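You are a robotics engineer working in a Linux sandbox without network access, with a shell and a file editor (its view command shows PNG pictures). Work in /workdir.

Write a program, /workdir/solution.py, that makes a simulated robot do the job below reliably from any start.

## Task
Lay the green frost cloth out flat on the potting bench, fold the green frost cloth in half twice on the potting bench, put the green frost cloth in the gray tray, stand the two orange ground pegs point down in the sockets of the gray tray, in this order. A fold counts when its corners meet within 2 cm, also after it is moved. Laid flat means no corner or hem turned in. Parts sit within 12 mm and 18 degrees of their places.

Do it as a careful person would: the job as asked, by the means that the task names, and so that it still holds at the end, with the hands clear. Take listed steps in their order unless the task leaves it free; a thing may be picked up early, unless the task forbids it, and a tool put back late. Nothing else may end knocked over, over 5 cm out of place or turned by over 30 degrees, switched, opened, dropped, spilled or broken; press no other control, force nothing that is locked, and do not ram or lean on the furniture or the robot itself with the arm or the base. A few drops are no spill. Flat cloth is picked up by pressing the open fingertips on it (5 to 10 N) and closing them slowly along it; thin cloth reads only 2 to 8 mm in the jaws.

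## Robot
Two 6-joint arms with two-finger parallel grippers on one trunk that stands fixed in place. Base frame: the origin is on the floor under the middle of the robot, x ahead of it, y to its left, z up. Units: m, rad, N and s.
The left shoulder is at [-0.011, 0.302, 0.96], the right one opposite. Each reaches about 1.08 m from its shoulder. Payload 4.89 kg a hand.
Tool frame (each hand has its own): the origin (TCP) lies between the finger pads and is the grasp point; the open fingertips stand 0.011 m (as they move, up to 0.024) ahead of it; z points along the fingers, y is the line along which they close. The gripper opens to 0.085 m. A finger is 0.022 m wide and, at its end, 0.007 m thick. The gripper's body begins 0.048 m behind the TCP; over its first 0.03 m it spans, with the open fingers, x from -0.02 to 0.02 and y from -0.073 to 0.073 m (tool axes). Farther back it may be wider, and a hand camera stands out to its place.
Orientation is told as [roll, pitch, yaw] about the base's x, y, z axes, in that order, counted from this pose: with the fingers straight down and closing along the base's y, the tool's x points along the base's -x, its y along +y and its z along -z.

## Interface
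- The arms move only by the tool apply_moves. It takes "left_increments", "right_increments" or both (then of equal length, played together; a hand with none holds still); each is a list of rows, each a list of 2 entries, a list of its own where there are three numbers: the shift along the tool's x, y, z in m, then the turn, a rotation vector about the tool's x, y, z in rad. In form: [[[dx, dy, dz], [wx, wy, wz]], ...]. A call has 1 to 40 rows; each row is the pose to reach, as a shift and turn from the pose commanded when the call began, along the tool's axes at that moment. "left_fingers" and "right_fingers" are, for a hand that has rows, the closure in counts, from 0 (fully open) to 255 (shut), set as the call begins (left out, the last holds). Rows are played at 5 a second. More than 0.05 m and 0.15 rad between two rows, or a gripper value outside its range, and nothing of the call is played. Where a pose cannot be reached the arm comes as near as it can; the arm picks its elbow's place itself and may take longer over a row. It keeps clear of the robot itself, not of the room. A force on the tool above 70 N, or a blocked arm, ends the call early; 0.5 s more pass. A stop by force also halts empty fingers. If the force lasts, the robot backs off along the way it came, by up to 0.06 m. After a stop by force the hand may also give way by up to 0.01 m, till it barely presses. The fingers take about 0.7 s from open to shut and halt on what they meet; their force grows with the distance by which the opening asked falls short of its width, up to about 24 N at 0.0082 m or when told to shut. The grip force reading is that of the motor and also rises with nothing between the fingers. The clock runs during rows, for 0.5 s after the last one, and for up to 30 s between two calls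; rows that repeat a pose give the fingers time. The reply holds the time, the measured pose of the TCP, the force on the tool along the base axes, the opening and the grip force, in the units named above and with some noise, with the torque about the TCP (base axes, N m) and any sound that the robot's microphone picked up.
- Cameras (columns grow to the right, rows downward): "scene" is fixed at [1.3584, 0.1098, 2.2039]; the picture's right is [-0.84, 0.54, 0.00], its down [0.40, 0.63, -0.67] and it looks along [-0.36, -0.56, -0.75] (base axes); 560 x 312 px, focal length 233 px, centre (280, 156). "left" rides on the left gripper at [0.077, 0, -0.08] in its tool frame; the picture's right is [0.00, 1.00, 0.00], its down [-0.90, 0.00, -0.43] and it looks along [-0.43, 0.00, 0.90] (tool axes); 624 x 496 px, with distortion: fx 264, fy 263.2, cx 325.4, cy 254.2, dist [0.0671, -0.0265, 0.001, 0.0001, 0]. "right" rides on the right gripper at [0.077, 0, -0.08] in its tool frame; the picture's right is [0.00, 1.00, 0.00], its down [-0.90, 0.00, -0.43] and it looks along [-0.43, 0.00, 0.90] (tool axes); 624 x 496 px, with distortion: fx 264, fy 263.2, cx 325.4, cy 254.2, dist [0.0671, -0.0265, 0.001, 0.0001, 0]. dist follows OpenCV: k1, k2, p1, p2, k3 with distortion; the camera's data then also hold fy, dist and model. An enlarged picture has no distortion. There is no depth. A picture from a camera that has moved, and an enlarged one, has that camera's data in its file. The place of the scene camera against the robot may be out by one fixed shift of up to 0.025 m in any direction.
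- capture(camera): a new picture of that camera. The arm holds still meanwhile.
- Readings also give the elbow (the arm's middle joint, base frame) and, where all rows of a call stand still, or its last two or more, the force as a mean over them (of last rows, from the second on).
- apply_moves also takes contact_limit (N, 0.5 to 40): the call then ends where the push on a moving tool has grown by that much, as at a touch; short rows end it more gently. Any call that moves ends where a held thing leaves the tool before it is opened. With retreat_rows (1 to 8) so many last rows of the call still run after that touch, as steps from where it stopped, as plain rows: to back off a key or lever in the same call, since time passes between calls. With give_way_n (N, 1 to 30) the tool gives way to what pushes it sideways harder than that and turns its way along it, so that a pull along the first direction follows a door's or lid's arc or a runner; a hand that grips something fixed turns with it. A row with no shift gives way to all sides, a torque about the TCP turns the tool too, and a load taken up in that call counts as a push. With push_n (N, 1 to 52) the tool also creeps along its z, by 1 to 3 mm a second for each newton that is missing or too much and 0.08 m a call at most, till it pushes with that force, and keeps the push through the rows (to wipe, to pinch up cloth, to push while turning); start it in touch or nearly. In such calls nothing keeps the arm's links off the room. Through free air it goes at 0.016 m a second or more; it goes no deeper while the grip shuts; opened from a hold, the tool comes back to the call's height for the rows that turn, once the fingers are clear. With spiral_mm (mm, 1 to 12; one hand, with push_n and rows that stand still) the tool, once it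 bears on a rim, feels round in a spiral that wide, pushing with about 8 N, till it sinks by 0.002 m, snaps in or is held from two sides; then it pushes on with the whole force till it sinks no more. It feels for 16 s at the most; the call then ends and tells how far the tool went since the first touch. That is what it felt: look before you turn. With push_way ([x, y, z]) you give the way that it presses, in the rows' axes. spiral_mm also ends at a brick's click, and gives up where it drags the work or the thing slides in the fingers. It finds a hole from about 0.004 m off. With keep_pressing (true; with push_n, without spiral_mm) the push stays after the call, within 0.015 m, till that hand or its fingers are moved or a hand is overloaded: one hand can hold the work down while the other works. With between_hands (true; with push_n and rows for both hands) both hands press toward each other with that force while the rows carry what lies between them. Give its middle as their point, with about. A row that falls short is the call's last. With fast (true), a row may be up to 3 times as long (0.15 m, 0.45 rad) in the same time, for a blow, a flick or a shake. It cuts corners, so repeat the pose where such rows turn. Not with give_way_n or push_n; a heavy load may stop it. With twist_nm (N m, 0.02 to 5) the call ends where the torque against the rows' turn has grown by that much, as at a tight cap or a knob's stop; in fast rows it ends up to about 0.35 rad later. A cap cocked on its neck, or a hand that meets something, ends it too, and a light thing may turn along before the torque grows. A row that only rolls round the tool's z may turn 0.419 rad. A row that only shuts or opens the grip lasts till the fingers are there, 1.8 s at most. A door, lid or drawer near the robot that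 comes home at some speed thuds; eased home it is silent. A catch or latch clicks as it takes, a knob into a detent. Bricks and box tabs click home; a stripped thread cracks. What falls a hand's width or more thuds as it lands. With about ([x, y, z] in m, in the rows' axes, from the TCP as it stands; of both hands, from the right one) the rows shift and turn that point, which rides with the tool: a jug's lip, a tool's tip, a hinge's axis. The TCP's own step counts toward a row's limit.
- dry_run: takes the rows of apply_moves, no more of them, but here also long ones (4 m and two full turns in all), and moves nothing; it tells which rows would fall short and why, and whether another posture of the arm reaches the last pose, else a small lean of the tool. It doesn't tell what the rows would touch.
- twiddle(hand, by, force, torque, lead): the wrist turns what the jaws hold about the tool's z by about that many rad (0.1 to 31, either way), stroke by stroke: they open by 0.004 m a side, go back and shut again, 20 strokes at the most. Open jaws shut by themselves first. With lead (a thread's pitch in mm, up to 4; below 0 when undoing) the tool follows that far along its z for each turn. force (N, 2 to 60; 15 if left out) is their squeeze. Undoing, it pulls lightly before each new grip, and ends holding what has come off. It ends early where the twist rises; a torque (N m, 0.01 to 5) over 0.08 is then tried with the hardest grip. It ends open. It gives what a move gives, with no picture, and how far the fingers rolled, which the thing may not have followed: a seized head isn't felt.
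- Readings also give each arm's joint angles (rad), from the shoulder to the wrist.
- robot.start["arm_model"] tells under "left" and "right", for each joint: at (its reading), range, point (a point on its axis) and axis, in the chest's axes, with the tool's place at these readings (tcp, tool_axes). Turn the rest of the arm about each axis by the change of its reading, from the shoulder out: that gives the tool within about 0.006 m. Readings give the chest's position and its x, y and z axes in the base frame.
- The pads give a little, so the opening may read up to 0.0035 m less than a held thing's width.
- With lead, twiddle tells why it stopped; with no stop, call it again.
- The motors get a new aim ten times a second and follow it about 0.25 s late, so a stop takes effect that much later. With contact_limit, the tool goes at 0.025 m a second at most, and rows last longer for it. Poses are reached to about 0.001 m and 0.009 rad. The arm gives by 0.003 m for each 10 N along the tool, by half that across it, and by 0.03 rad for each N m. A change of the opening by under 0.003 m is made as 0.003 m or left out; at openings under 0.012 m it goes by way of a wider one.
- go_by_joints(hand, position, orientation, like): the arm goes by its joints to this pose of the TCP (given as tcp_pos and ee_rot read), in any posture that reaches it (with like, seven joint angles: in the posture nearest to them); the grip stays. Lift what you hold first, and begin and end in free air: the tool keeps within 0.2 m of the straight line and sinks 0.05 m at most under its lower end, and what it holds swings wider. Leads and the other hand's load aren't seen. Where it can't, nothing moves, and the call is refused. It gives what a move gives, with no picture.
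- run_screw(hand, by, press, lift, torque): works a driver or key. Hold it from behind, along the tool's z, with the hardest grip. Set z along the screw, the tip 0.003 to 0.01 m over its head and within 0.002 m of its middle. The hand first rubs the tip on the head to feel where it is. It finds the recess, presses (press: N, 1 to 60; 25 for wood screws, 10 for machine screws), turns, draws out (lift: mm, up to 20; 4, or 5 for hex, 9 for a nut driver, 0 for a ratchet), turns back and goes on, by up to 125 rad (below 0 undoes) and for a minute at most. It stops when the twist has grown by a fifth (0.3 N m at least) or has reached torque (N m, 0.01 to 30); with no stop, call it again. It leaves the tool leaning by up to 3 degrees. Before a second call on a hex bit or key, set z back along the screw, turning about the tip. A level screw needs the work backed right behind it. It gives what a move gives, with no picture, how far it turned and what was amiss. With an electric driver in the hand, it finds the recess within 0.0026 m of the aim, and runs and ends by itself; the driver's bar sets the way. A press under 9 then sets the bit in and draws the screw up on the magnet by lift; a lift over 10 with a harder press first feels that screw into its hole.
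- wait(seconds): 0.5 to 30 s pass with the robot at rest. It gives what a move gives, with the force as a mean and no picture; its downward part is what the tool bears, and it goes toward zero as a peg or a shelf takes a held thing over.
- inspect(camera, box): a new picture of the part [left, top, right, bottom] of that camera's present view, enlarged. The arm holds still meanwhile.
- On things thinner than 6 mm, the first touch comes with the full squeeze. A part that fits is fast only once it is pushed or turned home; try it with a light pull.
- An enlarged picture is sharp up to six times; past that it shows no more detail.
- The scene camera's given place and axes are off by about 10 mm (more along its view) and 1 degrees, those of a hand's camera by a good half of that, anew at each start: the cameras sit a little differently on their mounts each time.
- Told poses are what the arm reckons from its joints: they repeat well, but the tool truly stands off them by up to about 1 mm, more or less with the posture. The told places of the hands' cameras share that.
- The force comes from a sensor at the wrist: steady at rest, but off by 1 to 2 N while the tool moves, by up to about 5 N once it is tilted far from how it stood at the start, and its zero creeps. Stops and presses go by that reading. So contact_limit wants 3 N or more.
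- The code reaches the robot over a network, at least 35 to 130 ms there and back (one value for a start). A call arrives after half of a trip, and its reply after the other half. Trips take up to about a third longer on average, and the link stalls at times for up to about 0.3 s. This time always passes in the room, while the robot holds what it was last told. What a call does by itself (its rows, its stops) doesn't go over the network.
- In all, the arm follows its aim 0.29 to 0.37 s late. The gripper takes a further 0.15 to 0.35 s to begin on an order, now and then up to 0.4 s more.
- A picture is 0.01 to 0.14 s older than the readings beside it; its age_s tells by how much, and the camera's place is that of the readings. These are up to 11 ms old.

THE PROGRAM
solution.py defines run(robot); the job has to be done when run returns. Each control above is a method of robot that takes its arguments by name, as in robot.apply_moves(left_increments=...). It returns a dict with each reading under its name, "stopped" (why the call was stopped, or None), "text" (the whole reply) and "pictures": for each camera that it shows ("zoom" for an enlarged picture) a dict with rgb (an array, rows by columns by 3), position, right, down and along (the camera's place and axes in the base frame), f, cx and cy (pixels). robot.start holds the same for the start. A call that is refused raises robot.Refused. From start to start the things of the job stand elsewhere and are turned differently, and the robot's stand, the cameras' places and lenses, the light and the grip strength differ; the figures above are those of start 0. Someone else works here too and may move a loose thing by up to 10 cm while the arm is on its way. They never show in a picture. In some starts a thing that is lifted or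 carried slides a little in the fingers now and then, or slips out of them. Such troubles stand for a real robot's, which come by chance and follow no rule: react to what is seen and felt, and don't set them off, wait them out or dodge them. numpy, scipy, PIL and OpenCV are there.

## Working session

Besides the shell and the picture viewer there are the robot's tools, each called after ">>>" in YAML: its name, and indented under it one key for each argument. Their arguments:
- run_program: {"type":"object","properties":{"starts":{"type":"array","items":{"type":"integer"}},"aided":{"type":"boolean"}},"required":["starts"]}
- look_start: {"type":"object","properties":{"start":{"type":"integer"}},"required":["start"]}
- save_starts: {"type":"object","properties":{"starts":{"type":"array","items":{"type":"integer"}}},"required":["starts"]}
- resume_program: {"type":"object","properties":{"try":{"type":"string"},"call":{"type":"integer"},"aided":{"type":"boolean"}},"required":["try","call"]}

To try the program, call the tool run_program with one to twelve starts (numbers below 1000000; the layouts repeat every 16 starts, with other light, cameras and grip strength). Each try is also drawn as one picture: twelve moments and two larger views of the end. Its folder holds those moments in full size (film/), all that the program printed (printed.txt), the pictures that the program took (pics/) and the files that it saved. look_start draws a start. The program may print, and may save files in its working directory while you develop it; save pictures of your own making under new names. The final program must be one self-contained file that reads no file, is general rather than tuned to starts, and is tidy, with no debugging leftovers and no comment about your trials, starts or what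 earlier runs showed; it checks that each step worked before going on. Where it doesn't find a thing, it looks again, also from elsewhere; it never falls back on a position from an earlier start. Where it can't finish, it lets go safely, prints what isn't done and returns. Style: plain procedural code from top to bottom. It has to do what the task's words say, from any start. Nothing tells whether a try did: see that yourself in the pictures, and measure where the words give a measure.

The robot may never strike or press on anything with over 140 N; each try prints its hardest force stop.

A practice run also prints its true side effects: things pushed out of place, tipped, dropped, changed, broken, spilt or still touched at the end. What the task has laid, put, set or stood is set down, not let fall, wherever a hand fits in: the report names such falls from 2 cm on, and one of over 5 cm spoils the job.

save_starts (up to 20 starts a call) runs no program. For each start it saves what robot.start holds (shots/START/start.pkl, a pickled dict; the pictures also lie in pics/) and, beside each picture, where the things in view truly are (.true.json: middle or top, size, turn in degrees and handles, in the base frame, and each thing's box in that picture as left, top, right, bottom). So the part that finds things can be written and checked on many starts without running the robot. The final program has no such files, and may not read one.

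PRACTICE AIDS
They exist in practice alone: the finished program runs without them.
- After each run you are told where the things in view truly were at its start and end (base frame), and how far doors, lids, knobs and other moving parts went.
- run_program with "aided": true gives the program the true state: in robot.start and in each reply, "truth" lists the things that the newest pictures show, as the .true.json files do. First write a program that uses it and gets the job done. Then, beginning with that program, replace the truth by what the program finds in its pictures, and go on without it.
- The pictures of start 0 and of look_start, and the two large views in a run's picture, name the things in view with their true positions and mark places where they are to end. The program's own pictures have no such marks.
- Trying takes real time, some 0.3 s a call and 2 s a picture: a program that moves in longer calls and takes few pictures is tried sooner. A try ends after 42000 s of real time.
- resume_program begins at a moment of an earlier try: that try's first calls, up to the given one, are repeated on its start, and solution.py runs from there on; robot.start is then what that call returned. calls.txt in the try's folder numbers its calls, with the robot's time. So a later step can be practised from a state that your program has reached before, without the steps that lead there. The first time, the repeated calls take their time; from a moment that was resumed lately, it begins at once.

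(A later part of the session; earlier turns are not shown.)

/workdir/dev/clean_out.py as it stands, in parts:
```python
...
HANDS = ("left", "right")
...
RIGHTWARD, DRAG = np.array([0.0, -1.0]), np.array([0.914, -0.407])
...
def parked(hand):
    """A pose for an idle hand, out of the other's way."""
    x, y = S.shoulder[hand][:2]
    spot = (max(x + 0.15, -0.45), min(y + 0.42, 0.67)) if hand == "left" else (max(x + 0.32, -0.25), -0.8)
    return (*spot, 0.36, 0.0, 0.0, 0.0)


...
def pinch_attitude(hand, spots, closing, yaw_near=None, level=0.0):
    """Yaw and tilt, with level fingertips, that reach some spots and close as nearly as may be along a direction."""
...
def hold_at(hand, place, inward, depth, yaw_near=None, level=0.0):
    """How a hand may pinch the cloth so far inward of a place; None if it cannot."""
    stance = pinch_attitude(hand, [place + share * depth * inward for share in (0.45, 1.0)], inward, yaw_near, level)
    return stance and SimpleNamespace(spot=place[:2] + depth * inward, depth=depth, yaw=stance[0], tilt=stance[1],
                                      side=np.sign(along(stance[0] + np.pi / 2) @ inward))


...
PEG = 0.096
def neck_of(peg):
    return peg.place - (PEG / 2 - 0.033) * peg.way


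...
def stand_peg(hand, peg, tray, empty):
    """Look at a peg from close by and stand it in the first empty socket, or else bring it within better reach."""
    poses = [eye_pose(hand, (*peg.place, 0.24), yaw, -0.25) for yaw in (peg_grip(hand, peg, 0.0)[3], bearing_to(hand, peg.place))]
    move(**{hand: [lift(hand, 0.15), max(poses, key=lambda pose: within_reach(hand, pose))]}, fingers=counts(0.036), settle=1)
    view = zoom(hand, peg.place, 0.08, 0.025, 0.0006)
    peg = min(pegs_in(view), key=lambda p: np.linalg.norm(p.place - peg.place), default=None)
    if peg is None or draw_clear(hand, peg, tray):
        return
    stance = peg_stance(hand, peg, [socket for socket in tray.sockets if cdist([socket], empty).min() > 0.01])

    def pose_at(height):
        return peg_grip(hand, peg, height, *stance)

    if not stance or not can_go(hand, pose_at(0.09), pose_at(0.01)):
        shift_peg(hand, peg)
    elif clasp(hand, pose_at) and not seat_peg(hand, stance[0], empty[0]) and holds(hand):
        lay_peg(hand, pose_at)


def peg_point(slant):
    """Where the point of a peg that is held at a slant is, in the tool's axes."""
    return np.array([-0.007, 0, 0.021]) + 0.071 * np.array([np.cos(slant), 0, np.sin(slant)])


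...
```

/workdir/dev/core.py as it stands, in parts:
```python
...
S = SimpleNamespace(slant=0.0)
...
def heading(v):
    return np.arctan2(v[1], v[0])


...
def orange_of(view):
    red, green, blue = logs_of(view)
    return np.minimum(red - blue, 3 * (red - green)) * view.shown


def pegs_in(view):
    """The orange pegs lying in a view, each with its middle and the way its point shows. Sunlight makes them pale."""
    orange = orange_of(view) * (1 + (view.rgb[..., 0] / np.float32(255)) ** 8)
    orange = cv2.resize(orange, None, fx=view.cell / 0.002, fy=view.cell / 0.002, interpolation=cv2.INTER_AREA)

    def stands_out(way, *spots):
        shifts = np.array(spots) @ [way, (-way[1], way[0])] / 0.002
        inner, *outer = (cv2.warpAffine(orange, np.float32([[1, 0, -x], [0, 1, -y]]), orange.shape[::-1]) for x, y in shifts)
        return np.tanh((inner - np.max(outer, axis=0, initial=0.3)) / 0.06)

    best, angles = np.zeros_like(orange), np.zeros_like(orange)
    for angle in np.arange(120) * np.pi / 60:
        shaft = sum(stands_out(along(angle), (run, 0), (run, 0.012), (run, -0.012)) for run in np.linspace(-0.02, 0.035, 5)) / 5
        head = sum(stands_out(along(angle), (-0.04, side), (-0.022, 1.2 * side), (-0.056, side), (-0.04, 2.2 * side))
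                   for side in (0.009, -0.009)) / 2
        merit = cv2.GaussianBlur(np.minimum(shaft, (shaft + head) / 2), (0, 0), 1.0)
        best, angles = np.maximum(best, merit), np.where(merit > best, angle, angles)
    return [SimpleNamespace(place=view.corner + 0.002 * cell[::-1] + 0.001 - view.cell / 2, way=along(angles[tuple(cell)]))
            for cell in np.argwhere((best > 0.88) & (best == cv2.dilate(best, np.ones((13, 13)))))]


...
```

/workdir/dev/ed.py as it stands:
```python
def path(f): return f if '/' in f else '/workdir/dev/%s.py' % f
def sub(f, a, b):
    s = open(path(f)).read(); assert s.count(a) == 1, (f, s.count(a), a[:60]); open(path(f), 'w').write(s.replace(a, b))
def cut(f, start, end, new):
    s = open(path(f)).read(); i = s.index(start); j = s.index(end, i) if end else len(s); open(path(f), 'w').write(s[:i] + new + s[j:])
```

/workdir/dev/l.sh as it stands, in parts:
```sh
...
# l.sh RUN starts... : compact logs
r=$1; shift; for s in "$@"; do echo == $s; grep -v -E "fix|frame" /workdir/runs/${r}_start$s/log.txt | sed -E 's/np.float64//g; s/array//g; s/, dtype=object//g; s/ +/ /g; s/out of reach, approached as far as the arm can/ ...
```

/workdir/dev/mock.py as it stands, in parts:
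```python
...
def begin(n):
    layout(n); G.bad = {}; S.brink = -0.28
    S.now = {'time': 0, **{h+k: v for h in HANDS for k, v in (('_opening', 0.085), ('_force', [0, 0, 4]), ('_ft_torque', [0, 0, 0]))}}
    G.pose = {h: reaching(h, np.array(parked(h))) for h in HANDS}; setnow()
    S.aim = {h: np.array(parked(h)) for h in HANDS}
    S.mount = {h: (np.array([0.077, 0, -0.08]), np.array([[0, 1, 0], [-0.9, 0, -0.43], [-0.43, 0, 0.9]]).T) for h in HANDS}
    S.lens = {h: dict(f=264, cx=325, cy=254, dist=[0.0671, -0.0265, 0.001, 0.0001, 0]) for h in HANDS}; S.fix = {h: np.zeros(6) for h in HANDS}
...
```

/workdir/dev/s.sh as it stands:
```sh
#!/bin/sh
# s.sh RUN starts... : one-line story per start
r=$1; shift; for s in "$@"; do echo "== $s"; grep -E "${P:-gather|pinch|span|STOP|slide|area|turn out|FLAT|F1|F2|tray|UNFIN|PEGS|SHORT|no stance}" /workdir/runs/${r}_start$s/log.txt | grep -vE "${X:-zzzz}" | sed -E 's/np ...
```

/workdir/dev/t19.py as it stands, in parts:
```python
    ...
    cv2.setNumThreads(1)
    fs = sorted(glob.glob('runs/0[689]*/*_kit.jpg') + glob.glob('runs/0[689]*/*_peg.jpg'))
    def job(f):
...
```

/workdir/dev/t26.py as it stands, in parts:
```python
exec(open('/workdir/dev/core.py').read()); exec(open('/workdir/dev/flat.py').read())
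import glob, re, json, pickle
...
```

View /workdir/dev/m.png

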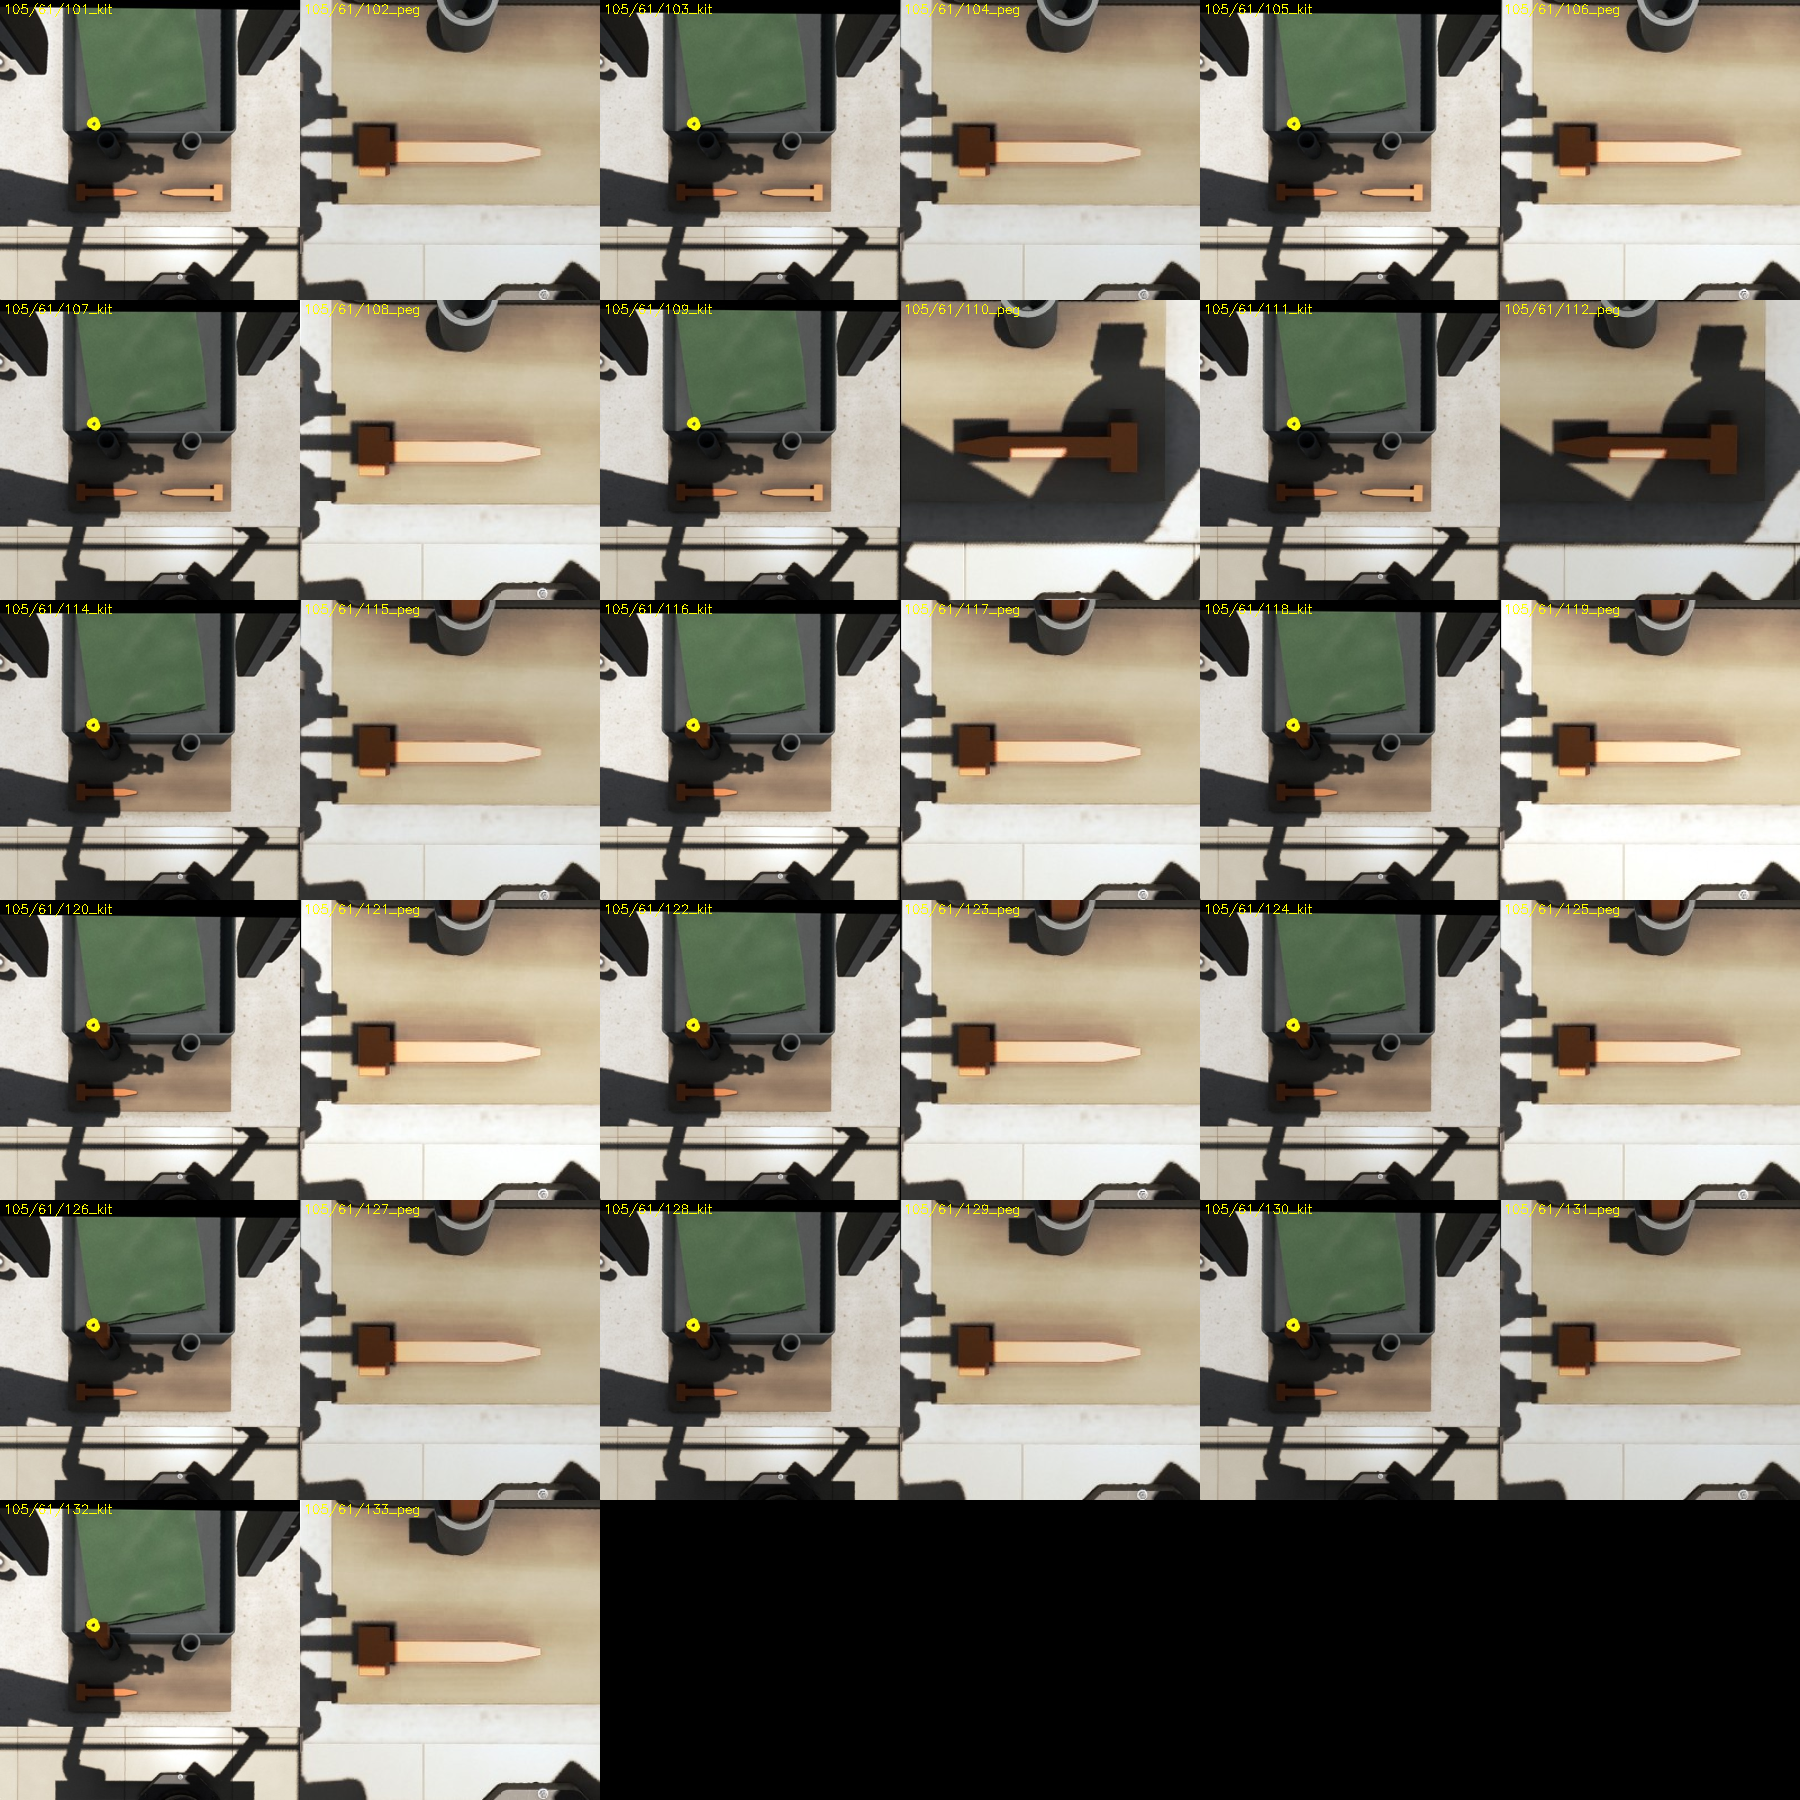

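```bash
cd /workdir; cat > dev/t27.py <<'E'
import glob, re, sys
src = open('/workdir/dev/core.py').read()
for a, b in zip(sys.argv[1::2], sys.argv[2::2]): assert a in src, a; src = src.replace(a, b)
exec(src.replace('return [SimpleNamespace(place=view.corner + 0.002', 'S.top = best.max()\n    return [SimpleNamespace(place=view.corner + 0.002'))
out = []
for d in sorted(glob.glob('/workdir/runs/105_start*')):
    fs = sorted(glob.glob(d + '/*_peg.jpg'), key=lambda f: int(f.split('/')[-1].split('_')[0]))
    r = []
    for f in fs[:3]:
        im = cv2.imread(f)[..., ::-1][::-1, ::-1].transpose(1, 0, 2).copy()
        v = SimpleNamespace(rgb=im, shown=np.ones(im.shape[:2], bool), corner=np.array([-0.08, -0.08]), cell=0.16 / im.shape[0])
        p = pegs_in(v); o = cv2.GaussianBlur(orange_of(v), (0, 0), 2)
        if p:
            p = p[0]; runs = np.arange(-0.07, 0.0, 0.0003); pts = (p.place + np.outer(runs, p.way) - v.corner) / v.cell
            prof = cv2.remap(o.astype(np.float32), pts[None].astype(np.float32), None, cv2.INTER_LINEAR)[0]
            r.append('%.2f end %.1f ang %.0f' % (S.top, 1000 * runs[np.argmax(np.diff(prof)[:110])], np.degrees(heading(p.way))))
        else: r.append('%.2f none' % S.top)
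    print(d[-2:], r)
E
python3 dev/t27.py
```

```text
48 ['0.92 end -48.1 ang -93', '0.52 none', '0.99 end -48.1 ang -90']
49 ['0.99 end -48.1 ang -90', '0.99 end -47.5 ang -90', '0.99 end -46.9 ang -90']
51 ['0.99 end -47.5 ang -90', '0.99 end -48.1 ang -90', '0.99 end -47.5 ang 90']
53 ['0.99 end -48.1 ang -90', '0.99 end -46.3 ang 90', '0.99 end -46.9 ang 90']
55 ['0.99 end -48.7 ang -90', '0.99 end -48.1 ang -93', '0.99 end -48.1 ang -93']
56 ['0.99 end -46.0 ang -90', '0.99 end -46.0 ang -90', '0.99 end -47.5 ang -93']
57 ['0.99 end -46.0 ang -90', '0.99 end -45.4 ang -93', '0.99 end -48.1 ang -93']
58 ['0.99 end -46.6 ang -90', '0.99 end -46.6 ang -90', '0.99 end -46.6 ang -90']
59 ['0.99 end -46.9 ang -90', '0.99 end -47.5 ang 90', '0.99 end -46.0 ang -81']
61 ['0.65 none', '0.66 none', '0.60 none']
62 ['0.99 end -48.1 ang -90', '0.99 end -47.5 ang 90', '0.96 end -46.3 ang 90']
63 ['0.99 end -46.6 ang -90', '0.99 end -47.5 ang 90', '0.99 end -47.5 ang 90']
```

```bash
cd /workdir; python3 - <<'E'
import sys; sys.path.insert(0,'dev')
from ed import *
sub('pegs', "(PEG / 2 - 0.033)", "(PEG / 2 - 0.037)")
sub('pegs', "+ 0.071 * np.array", "+ 0.068 * np.array")
sub('pegs', """key=lambda p: np.linalg.norm(p.place - peg.place), default=None)
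    if peg is None or draw_clear""", """key=lambda p: np.linalg.norm(p.place - peg.place), default=peg)
    if draw_clear""")
E
python3 - <<'E'
import glob,re
for d in sorted(glob.glob('/workdir/runs/105_start*')):
    L=open(d+'/log.txt').read().split('\n'); a={'left':[], 'right':[]}; f1=[]; pf=[]; last=''
    for l in L:
        m=re.search(r'pinch (\w+) ([\d.]+) ([\d.-]+) (k\d \d+)? ?(.*)',l)
        if re.search('scooped|FLAT|area|RESULT',l): last=l.split()[1]
        if m:
            o=round(float(m[3])*1e4)
            (f1 if float(m[2])==0 else pf if last=='scooped' else a[m[1]]).append(m[1][0]+str(o) if float(m[2])==0 else o)
    print(d[-2:],'F1',*f1,'| PF',*pf,'| R',*a['right'],'| L',*a['left'])
E
grep -n "grasp_force" runs/105_start58/calls.txt | head -2; head -c 600 runs/105_start58/calls.txt
```

```text
48 F1 r28 l0 l28 r28 l0 l8 l0 r28 l0 l0 l0 r28 l0 l0 l0 | PF | R 28 15 15 15 15 20 24 13 15 20 32 24 20 | L 0 20 20 8 28 28 20
49 F1 | PF | R 19 29 19 | L 19 0 19
51 F1 r29 l29 r23 | PF 23 | R 23 20 16 20 16 16 32 20 23 16 16 20 20 16 16 23 20 12 23 20 | L 16 20 20 20 20 20 12 16 20 16 16
53 F1 r29 l29 l0 l9 l0 l20 r29 l29 | PF 23 23 | R 20 20 23 61 23 17 20 0 17 0 20 17 17 17 20 17 17 | L 17 20 20 20 20 17 20
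55 F1 r29 l29 | PF 23 | R 23 23 17 20 20 20 20 17 23 17 20 29 | L 23 23 20 20 17 20
56 F1 r27 l27 l21 r24 l27 | PF 24 24 | R 21 15 21 27 24 24 45 36 24 24 24 21 24 | L 21 15 21 27 15 15 15 21 21
57 F1 r27 l27 r23 | PF 36 | R 23 21 21 36 23 0 27 21 107 23 21 17 21 17 23 32 17 21 | L 23 36 21 21 23 21 8 27
58 F1 r27 l32 r24 l27 | PF 0 0 0 0 0 0 | R 27 20 24 15 20 24 27 27 20 15 20 15 20 20 27 20 | L 20 20 20 15 27 20 24 20 24
59 F1 r29 l29 | PF 29 | R 29 21 16 21 29 16 16 23 21 29 8 21 | L 0 31 0 23 23 23 21
61 F1 r29 l29 r29 r29 l29 | PF 23 0 0 29 | R 20 17 20 23 23 17 17 23 12 20 17 17 23 | L 20 17 17 23 17 17 23 17 20
62 F1 r29 l29 l23 r29 l29 | PF 23 23 | R 20 17 17 20 43 29 17 20 0 20 20 | L 20 17 20 23 20 17 17
63 F1 r24 l32 r32 | PF 24 | R 19 16 19 27 24 16 16 24 16 19 16 24 19 27 0 3 16 19 24 32 27 16 16 | L 19 0 19 19 16 19 19 27 24 24
1 1.9 s apply_moves
2 1.9 s capture
3 13.2 s apply_moves
4 15.6 s apply_moves
5 17.4 s apply_moves
6 20.1 s apply_moves
7 20.2 s capture
8 20.3 s capture
9 23.2 s apply_moves
10 23.3 s capture
11 23.3 s capture
12 25.8 s apply_moves
13 25.9 s capture
14 26.0 s capture
15 28.7 s apply_moves
16 28.8 s capture
17 28.8 s capture
18 31.6 s apply_moves
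19 31.6 s capture
20 31.7 s capture
21 35.2 s apply_moves
22 35.3 s inspect
23 37.6 s apply_moves
24 41.6 s apply_moves
25 42.9 s apply_moves
26 44.6 s apply_moves
27 47.5 s apply_moves
28 49.9 s apply_moves
29 50.0 s inspect
30 52.2 s apply_moves
31 
```

```bash
cd /workdir; python3 - <<'E'
import glob,re,cv2,numpy as np
ims=[]
for s in (58,61,53,62):
    d='/workdir/runs/105_start%d'%s
    fs=sorted(glob.glob(d+'/*.jpg'), key=lambda f:int(f.split('/')[-1].split('_')[0]))
    names=[f.split('/')[-1] for f in fs]
    k=[i for i,n in enumerate(names) if 'close' in n and ('peek' in names[i-1] or 'hand' in names[i-1] or 'tips' in names[i-1] or 'jaw' in names[i-1])]
    print(s,[names[i-1]+' '+names[i] for i in k])
    for i in k:
        for j in range(i,i+3):
            if 'close' not in names[j]: break
            im=cv2.resize(cv2.imread(fs[j]),(240,240)); cv2.putText(im,'%d/%s'%(s,names[j][:-4]),(3,13),0,.45,(0,255,255)); ims.append(im)
ims+= [np.zeros_like(ims[0])]*(-len(ims)%6)
cv2.imwrite('/workdir/dev/m.png',np.vstack([np.hstack(ims[i:i+6]) for i in range(0,len(ims),6)])); print(len(ims))
E
grep -n "def peek" -A6 dev/dbg.py; grep -n "def truth" -A10 dev/dbg.py;  grep -n "def keep" -A5 dev/dbg.py
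```

```text
58 []
61 []
53 []
62 []
93:def peek(hand):
94-    if D.truth: act('inspect', camera=hand, box=[205, 235, 445, 426])
25:def truth(tag=''):
26-    if D.truth: note(tag, 'open', D.truth['lies_open'], str((ks()*1000).round().astype(int).tolist()).replace(' ', ''))
27-def keep(tag, rgb):
28-    D.k += 1; cv2.imwrite('%02d_%s.jpg' % (D.k, tag), rgb[..., ::-1], [cv2.IMWRITE_JPEG_QUALITY, 90])
29-def shown(tag, view, line=None, marks=()):
30-    im = view.rgb.copy(); c = lambda p: tuple(((np.array(p[:2])-view.corner)/view.cell).round().astype(int))
31-    if D.truth:
32-        for i, q in enumerate(ks()): cv2.circle(im, c(q), 7, (255, 255, 0), 2)
33-    for q in marks: cv2.drawMarker(im, c(q), (255, 0, 0), cv2.MARKER_CROSS, 16, 2)
34-    if tag.startswith('over'): im = im[40:-40, 20:-110]; truth(tag)
35-    keep(tag, im.transpose(1, 0, 2)[::-1, ::-1].copy())
27:def keep(tag, rgb):
28-    D.k += 1; cv2.imwrite('%02d_%s.jpg' % (D.k, tag), rgb[..., ::-1], [cv2.IMWRITE_JPEG_QUALITY, 90])
29-def shown(tag, view, line=None, marks=()):
30-    im = view.rgb.copy(); c = lambda p: tuple(((np.array(p[:2])-view.corner)/view.cell).round().astype(int))
31-    if D.truth:
32-        for i, q in enumerate(ks()): cv2.circle(im, c(q), 7, (255, 255, 0), 2)Traceback (most recent call last):
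  File "<stdin>", line 13, in <module>
IndexError: list index out of range
```

```bash
cd /workdir; cat > dev/pf.py <<'E'
import glob,re,cv2,sys,numpy as np
ims=[]
for s in sys.argv[2:]:
    d='/workdir/runs/%s_start%s'%(sys.argv[1],s)
    fs=sorted(glob.glob(d+'/*.jpg'), key=lambda f:int(f.split('/')[-1].split('_')[0]))
    names=[f.split('/')[-1] for f in fs]
    for i,n in enumerate(names[:-4]):
        if 'hang' in n and 'over' in names[i+1] and 'close' in names[i+2] and 'close' in names[i+3]:
            for j in range(i+3,i+6):
                if 'close' not in names[j]: break
                im=cv2.resize(cv2.imread(fs[j]),(240,240)); cv2.putText(im,'%s/%s'%(s,names[j][:-4]),(3,13),0,.45,(0,255,255)); ims.append(im)
ims+= [np.zeros_like(ims[0])]*(-len(ims)%6)
cv2.imwrite('/workdir/dev/m.png',np.vstack([np.hstack(ims[i:i+6]) for i in range(0,len(ims),6)])); print(len(ims))
E
python3 dev/pf.py 105 58 61 53 62
```

```text
30
```

View /workdir/dev/m.png

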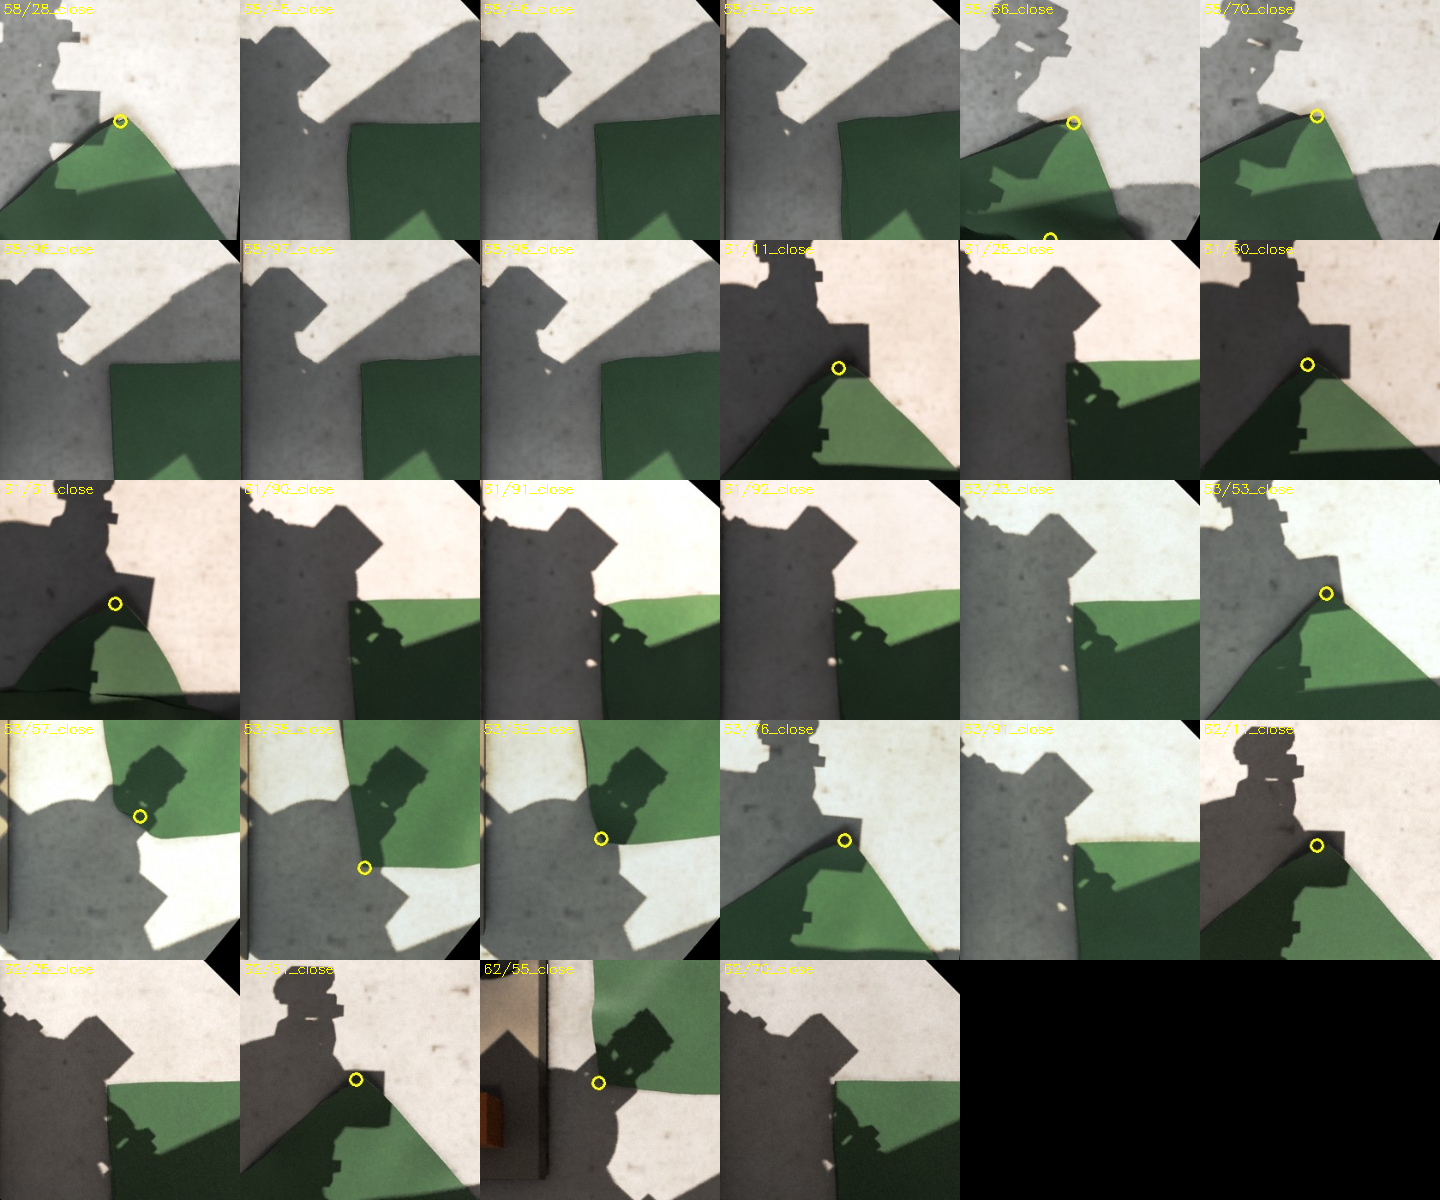

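```bash
cd /workdir; sed -n 1,14p dev/kin.py | cut -c1-400; cat > dev/t28.py <<'E'
exec(open('/workdir/dev/mock.py').read().split("if __name__")[0])
for n in map(int, sys.argv[1:]):
    begin(n); S.aim['right'] = np.array([-0.12, -0.45, 0.52, 0, 0, 0]); S.aim['right'] = np.array(parked('right'))
    r = []
    for x in np.arange(-0.04, -0.22, -0.02):
        h = hold_at('left', np.array([x, -0.2]), np.array([1.0, 0]), 0.0, np.pi/2)
        r.append('%.2f:%s' % (x, h and '%.1f/%.1f' % (h.yaw, h.tilt)))
    print(n, S.shoulder['left'][:2].round(2), S.shoulder['right'][:2].round(2), *r)
    if n in (0, 1, 9):
        for y in (-0.23, -0.26, -0.29, -0.32, -0.36):
            print('     y', y, [(h, (lambda s: s and np.round(s, 1).tolist())(pinch_attitude(h, [np.array([-0.27, y]), np.array([-0.2, y])], RIGHTWARD))) for h in HANDS])
E
python3 dev/t28.py 0 1 2 3 5 7 8 9 10 11 13 14 15
```

```text
import sys, pickle, numpy as np
np.set_printoptions(suppress=True, precision=3, linewidth=200)
exec(open('/workdir/dev/core.py').read())
note = lambda *a: None
LAY = {0:(0.864,-0.05,0),1:(0.752,-0.399,-45),9:(0.823,-0.328,-45),2:(0.764,0.25,0),3:(0.814,0.2,0),7:(0.714,0.2,0),5:(0.914,0.2,0),8:(0.714,0.3,0),10:(0.714,0.35,0),11:(0.514,0.3,0),13:(0.814,0.15,0),14:(0.864,0.25,0),15:(0.664,0.25,0)}
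def layout(n):
    x, y, a = LAY[n]; S.origin = np.array([x, y, 0.8]); S.axes = Rotation.from_euler('z', np.radians(a)).as_matrix()
    S.shoulder = {h: to_bench([0.06, s*0.42, 0.96]) for h, s in zip(HANDS, (1, -1))}
def skeleton(hand, place, axes):
    span, bearing = arm_span(hand, place, axes)
    side = np.array([*along(bearing + np.pi / 2), 0]); offset = (-0.134 if hand == 'left' else 0.134) * side
    base, centre = S.shoulder[hand], place - 0.242 * axes[:, 2]
    wrist = centre - 0.1 * unit(np.cross(axes[:, 2], side))
    way = unit(wrist - offset - base); run = min(0.425, (span**2 + 0.425**2 - 0.392**2) / (2*span))
0 [-0.8   0.47] [-0.8  -0.37] -0.04:None -0.06:None -0.08:1.6/-0.5 -0.10:1.6/-0.4 -0.12:1.6/-0.3 -0.14:1.6/-0.3 -0.16:1.6/-0.2 -0.18:1.6/-0.1 -0.20:1.6/0.0
     y -0.23 [('left', [0.0, 0.2]), ('right', [-0.0, 0.0])]
     y -0.26 [('left', [0.0, 0.3]), ('right', [-0.0, 0.0])]
     y -0.29 [('left', [-3.1, -0.5]), ('right', [-0.0, 0.0])]
     y -0.32 [('left', [-3.1, -0.7]), ('right', [-0.0, 0.0])]
     y -0.36 [('left', [-3.4, -0.7]), ('right', [-0.0, 0.0])]
1 [-1.07  0.09] [-0.47 -0.5 ] -0.04:None -0.06:None -0.08:None -0.10:None -0.12:None -0.14:2.4/-0.8 -0.16:2.3/-0.4 -0.18:1.6/-0.5 -0.20:1.6/-0.2
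     y -0.23 [('left', [0.0, 0.1]), ('right', [-0.0, 0.0])]
     y -0.26 [('left', [-0.4, 0.2]), ('right', [-0.0, 0.0])]
     y -0.29 [('left', [-0.8, 0.3]), ('right', [-0.0, 0.0])]
     y -0.32 [('left', None), ('right', [0.0, 0.0])]
     y -0.36 [('left', None), ('right', [-0.0, -0.1])]
2 [-0.7   0.17] [-0.7  -0.67] -0.04:1.6/0.0 -0.06:1.6/0.0 -0.08:1.6/0.0 -0.10:1.6/0.0 -0.12:1.6/0.0 -0.14:1.6/0.0 -0.16:1.6/0.0 -0.18:1.6/0.0 -0.20:1.6/0.0
3 [-0.75  0.22] [-0.75 -0.62] -0.04:1.6/0.0 -0.06:1.6/0.0 -0.08:1.6/0.0 -0.10:1.6/0.0 -0.12:1.6/0.0 -0.14:1.6/0.0 -0.16:1.6/0.0 -0.18:1.6/0.0 -0.20:1.6/0.0
5 [-0.85  0.22] [-0.85 -0.62] -0.04:1.6/-0.2 -0.06:1.6/0.0 -0.08:1.6/0.0 -0.10:1.6/0.0 -0.12:1.6/0.0 -0.14:1.6/0.0 -0.16:1.6/0.0 -0.18:1.6/0.0 -0.20:1.6/0.0
7 [-0.65  0.22] [-0.65 -0.62] -0.04:1.6/0.0 -0.06:1.6/0.0 -0.08:1.6/0.0 -0.10:1.6/0.0 -0.12:1.6/0.0 -0.14:1.6/0.0 -0.16:1.6/0.0 -0.18:1.6/0.0 -0.20:1.6/0.0
8 [-0.65  0.12] [-0.65 -0.72] -0.04:1.6/0.0 -0.06:1.6/0.0 -0.08:1.6/0.0 -0.10:1.6/0.0 -0.12:1.6/0.0 -0.14:1.6/0.0 -0.16:1.6/0.0 -0.18:1.6/0.0 -0.20:1.6/0.0
9 [-1.07 -0.01] [-0.47 -0.6 ] -0.04:None -0.06:None -0.08:None -0.10:-2.4/-0.7 -0.12:-2.3/-0.6 -0.14:0.8/0.3 -0.16:1.7/-0.4 -0.18:1.6/-0.1 -0.20:1.6/0.0
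     y -0.23 [('left', [0.0, 0.0]), ('right', [-0.0, 0.0])]
     y -0.26 [('left', [-0.0, 0.1]), ('right', [-0.0, 0.0])]
     y -0.29 [('left', [0.0, 0.1]), ('right', [0.0, 0.0])]
     y -0.32 [('left', [-0.3, 0.2]), ('right', [0.0, 0.0])]
     y -0.36 [('left', [-0.8, 0.3]), ('right', [0.0, 0.0])]
10 [-0.65  0.07] [-0.65 -0.77] -0.04:1.6/0.0 -0.06:1.6/0.0 -0.08:1.6/0.0 -0.10:1.6/0.0 -0.12:1.6/0.0 -0.14:1.6/0.0 -0.16:1.6/0.0 -0.18:1.6/0.0 -0.20:1.6/0.0
11 [-0.45  0.12] [-0.45 -0.72] -0.04:1.6/0.0 -0.06:1.6/0.0 -0.08:1.6/0.0 -0.10:1.6/0.0 -0.12:1.6/0.0 -0.14:1.6/0.0 -0.16:1.6/0.0 -0.18:1.6/0.0 -0.20:1.6/0.0
13 [-0.75  0.27] [-0.75 -0.57] -0.04:1.6/0.0 -0.06:1.6/0.0 -0.08:1.6/0.0 -0.10:1.6/0.0 -0.12:1.6/0.0 -0.14:1.6/0.0 -0.16:1.6/0.0 -0.18:1.6/0.0 -0.20:1.6/0.0
14 [-0.8   0.17] [-0.8  -0.67] -0.04:1.6/0.0 -0.06:1.6/0.0 -0.08:1.6/0.0 -0.10:1.6/0.0 -0.12:1.6/0.0 -0.14:1.6/0.0 -0.16:1.6/0.0 -0.18:1.6/0.0 -0.20:1.6/0.0
15 [-0.6   0.17] [-0.6  -0.67] -0.04:1.6/0.0 -0.06:1.6/0.0 -0.08:1.6/0.0 -0.10:1.6/0.0 -0.12:1.6/0.0 -0.14:1.6/0.0 -0.16:1.6/0.0 -0.18:1.6/0.0 -0.20:1.6/0.0
```

```bash
cd /workdir; for s in 48 49 51 53 55 56 57 58 59 61 62 63; do grep -hE 'before K|F2 K|hung K|tray K|VERDICT' runs/105_start$s/log.txt | sed -E 's/K \[\[[^ ]*\]\]//; s/ +/ /g' | tr '\n' ';' | sed "s/^/$s/" | sed -E 's/ [0-9]+ before//g; s/d \[ ?([0-9]+)\. +[0-9]+\. +([0-9]+)\. +[0-9]+\.\]/\1,\2/g; s/max3 //g; s/ max2 /\//g'; echo; done; P='pinch|span|STOP|slide|area|turn out|FLAT|tail|tips|side |SHORT|no stance' X='TRAY|FOLD' W=48 dev/s.sh 105 51 63 | sed -E 's/ p[0-9]+//g; s/ k([0-9]) / k\1:/g' | cut -c1-5200
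```

```text
48 16,11; 13,11;

51 16,12; 433 F2 28/28; 14,2; 15,4; 502 hung 40/37; 514 tray 39/29; 514 VERDICT False; 515 tray 39/29;
53 14,9; 352 F2 28/16; 4,17; 392 hung 11/7; 404 tray 11/6; 404 VERDICT True; 405 tray 11/6; 474 tray 10/9; 2,22; 1169 F2 14/6; 2,10; 1208 hung 6/4; 1220 tray 9/7; 1220 VERDICT True;
55 5,7; 998 F2 23/12; 11,5; 1039 hung 7/4; 1051 tray 12/8; 1051 VERDICT True;
56 41,5; 870 F2 18/9; 14,7; 908 hung 9/6; 920 tray 9/7; 920 VERDICT True; 921 tray 9/7; 2,10; 1350 F2 12/11; 9,8; 1388 hung 14/7; 1400 tray 11/11; 1400 VERDICT True;
57 13,3; 781 F2 18/16; 17,6; 822 hung 16/13; 834 tray 19/14; 834 VERDICT True; 835 tray 19/14;
58 2,11; 8,17;
59 16,14; 989 F2 25/21; 25,17; 1032 hung 23/18; 1044 tray 20/20; 1044 VERDICT False;
61 20,2; 398 F2 22/16; 9,20; 437 hung 9/9; 450 tray 10/9; 450 VERDICT True; 451 tray 10/9; 5,25; 1226 F2 23/18; 12,9; 1265 hung 10/7; 1277 tray 6/6; 1277 VERDICT False;
62 13,2; 383 F2 20/15; 10,13; 424 hung 12/6; 436 tray 8/7; 436 VERDICT True; 438 tray 8/7; 5,18; 971 F2 18/15; 14,9; 1011 hung 14/13; 1024 tray 9/9; 1024 VERDICT True;
63 25,4; 513 F2 14/9; 13,4; 550 hung 7/4; 562 tray 10/7; 562 VERDICT True; 564 tray 10/7;
== 51
;49 A.22;58 R .23 k2;82;78 tail (([-0.22 ,-0.282]),(1.2)) k2:97;88 L .16 k0;20;98 L .2 k0;9;116 SPAN 0.499;130 tips [(([-0.136,-0.559]),(0.389),(-0.5)),((;140 R .2 k3;23;152 SPAN 0.409;172 A.87 gaps [14,9,4,1] dent;26 T 0.88;181 slide;185 A.87 gaps [4,9,4,4] dent;17 T 0.89;206 R .16 k2;15 6 6 8 7 8;230 R .2 k2;6 9 10 8 8 10;242 L .2 k1;23;254 SPAN 0.428;277 A.99 gaps [2,7,0,6] dent;7 T 1.0;277 FLAT sides [376. 446. 371. 454.] gaps [2,7,;292 plough;306 plough;322 R 0.0 .29 k3;161;337 L 0.0 .29 k1;164;399 R .23 k1;168;405 SPAN 0.155;535 R 0.0 .23 k1;31;558 tail (([-0.22 ,-0.358]),(0.8)) k1:31;568 L .2 k3;23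;593 SPAN 0.554;607 tips [(([-0.051,-0.428]),(0.321),(0.2))];616 R .16 k2;24;627 R .16 k2;21;639 SPAN 0.343;656 side [-0.183 -0.15 ] 0.7;678 A.22;688 R .32 k2;63;706 tail (([-0.187,-0.22 ]),(-1.0)) k0:139;716 L .2 k2;10;730 SPAN 0.421;744 tips [(([-.5,-0.404]),(0.338),(-2.2))];759 R .2 k1;24;769 SPAN 0.343;786 side [-0.104 -0.165] -4.0;808 A.18;818 R .23 k1;45;837 tail (([-0.206,-0.265]),(-0.2)) k1:49;847 L .2 k3;24;864 SPAN 0.509;878 tips [(([-0.053,-0.442]),(0.33),(-0.2))];889 R .16 k2;22;899 R .16 k2;17;910 SPAN 0.335;927 side [-0.183 -0.161] 0.4;949 A.20;971 R .2 k0;42 6 8 8 8 8;990 tail (([-0.229,-0.246]),(-1.1)) k0:185;1003 L .12 k2;40;1014 L .16 k2;13;1018 (R hand): lost;1037 A.15;1047 R .2 k0;60;1065 tail (([-0.202,-0.319]),(0.5)) k3:201;1074 (L hand): lost;1074 L .2 k1;25;1092 SPAN 0.410;1106 tips [(([ 0.028,-0.319]),(0.323),(0.7))];1115 R .16 k2;18;1126 R .16 k2;10;1142 SPAN 0.397;1160 A.55;1169 R .23 k2;40;1190 tail (([-0.231,-0.304]),(0.5)) k2:43;1199 L .16 k0;19;1210 L .16 k0;14;1229 SPAN 0.520;1243 tips [(([-0.026,-0.411]),(0.327),(-3.9))];1253 R .2 k1;9;1264 SPAN 0.333;1281 side [-0.165 -0.18 ] -0.0;1290 R .12 k3;16;1300 R .23 k3;17;1315 SPAN 0.375;1332 side [-0.114 -0.212] -4.0;1341 R .2 k1;24;1352 SPAN 0.332
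== 63
;50 A.21;59 R .19 k3;24;82 tail (([-0.209,-0.344]),-4.0) k3:25;92 L .19 k1;22;117 SPAN 0.588;131 tips [(([-0.026,-0.532]),(0.417),(0.7))];141 R .16 k2;23;152 R .19 k2;17;163 SPAN 0.424;182 A.79;190 slide;194 A.80;201 (R hand): FORCE;204 (R hand): FORCE;208 slide;212 A.79;221 (R hand): FORCE;224 (R hand): FORCE;228 slide;231 A.79;252 R .27 k3;13 6 8 6 5 4;271 L 0.0 k0;40 8 9 6 6 5;298 L .19 k0;24 12 15 11 7 7;309 SPAN 0.409;328 area 1.00 gaps [10,3,17,4] dent;12 T 1.0;337 plough;339 area 1.00 gaps [8,3,7,5] dent;6 T 1.0;339 FLAT sides [371. 456. 379. 456.] gaps [8,3,;353 plough;366 plough;381 plough;402 R 0.0 .24 k3;164;418 L 0.0 .32 k1;158;480 R .24 k0;169;486 SPAN 0.154;510 SHORT the arm would meet the ro;584 R 0.0 .32 k0;33;606 tail (([-0.233,-0.357]),(-1.6)) k0:40;616 L .19 k2;17;636 (R hand): lost;636 SPAN 0.543;655 A.19;665 R .24 k3;80;684 tail (([-0.174,-0.242]),(-2.6)) k3:113;694 L .16 k1;14;704 L .19 k1;5;722 SPAN 0.506;735 tips [(([ 0.013,-0.392]),(0.346),(0.7))];745 R .16 k0;23;756 R .16 k0;23;767 SPAN 0.353;784 side [-0.189 -0.147] 0.7;806 A.22;816 R .24 k2;92;832 tail (([-0.211,-0.269]),(-1.6)) k3:183;841 L .19 k2;10;858 SPAN 0.407;872 tips [(([-0.107,-0.7 ]),(0.531),(0.7)),(([-;889 R .16 k0;23 5 6 6 7 6;911 R .19 k0;13 5 6 8 7 8;926 SPAN 0.575;940 tips [(([-0.04 ,-0.434]),(0.331),(-0.1))];950 R .16 k3;16;961 R .24 k3;14;969 SPAN 0.329;985 side [-0.174 -0.177] -3.1;995 R .19 k1;25;1012 SPAN 0.402;1030 A.69;1052 R .27 k0;38 7 8 6 4 7;1076 L .27 k3;21 10 10 9 9 7;1088 SPAN 0.358;1104 side [-0.157 -0.178] -0.3;1114 (R hand): lost;1114 R 0.0 k2;39;1129 (R hand): lost;1129 R .03 k2;42;1142 (R hand): lost;1154 R .16 k2;24 12 1 4 3 3;1165 R .19 k2;23;1177 SPAN 0.365;1193 side [-0.2 -0.228] -0.8;1203 R .24 k0;80;1215 SPAN 0.395;1234 A.32;1257 R .32 k1;42 9 7 5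 7 6;1268 L .24 k2;77;1278 SPAN 0.285;1294 side [-0.118 -0.141] -0.6;1315 A.19;1325 R .27 k3;84;1340 tail (([-0.205,-0.383]),-4.0) k0:182;1350 L .24 k1;69;1370 SPAN 0.363;1384 tips [(([ 0.076,-0.322]),(0.37),(0.1))];1394 R .16 k2;23;1405 R .16 k2;23;1416 SPAN 0.376;1432 side [-0.105 -0.132] 0.6
```

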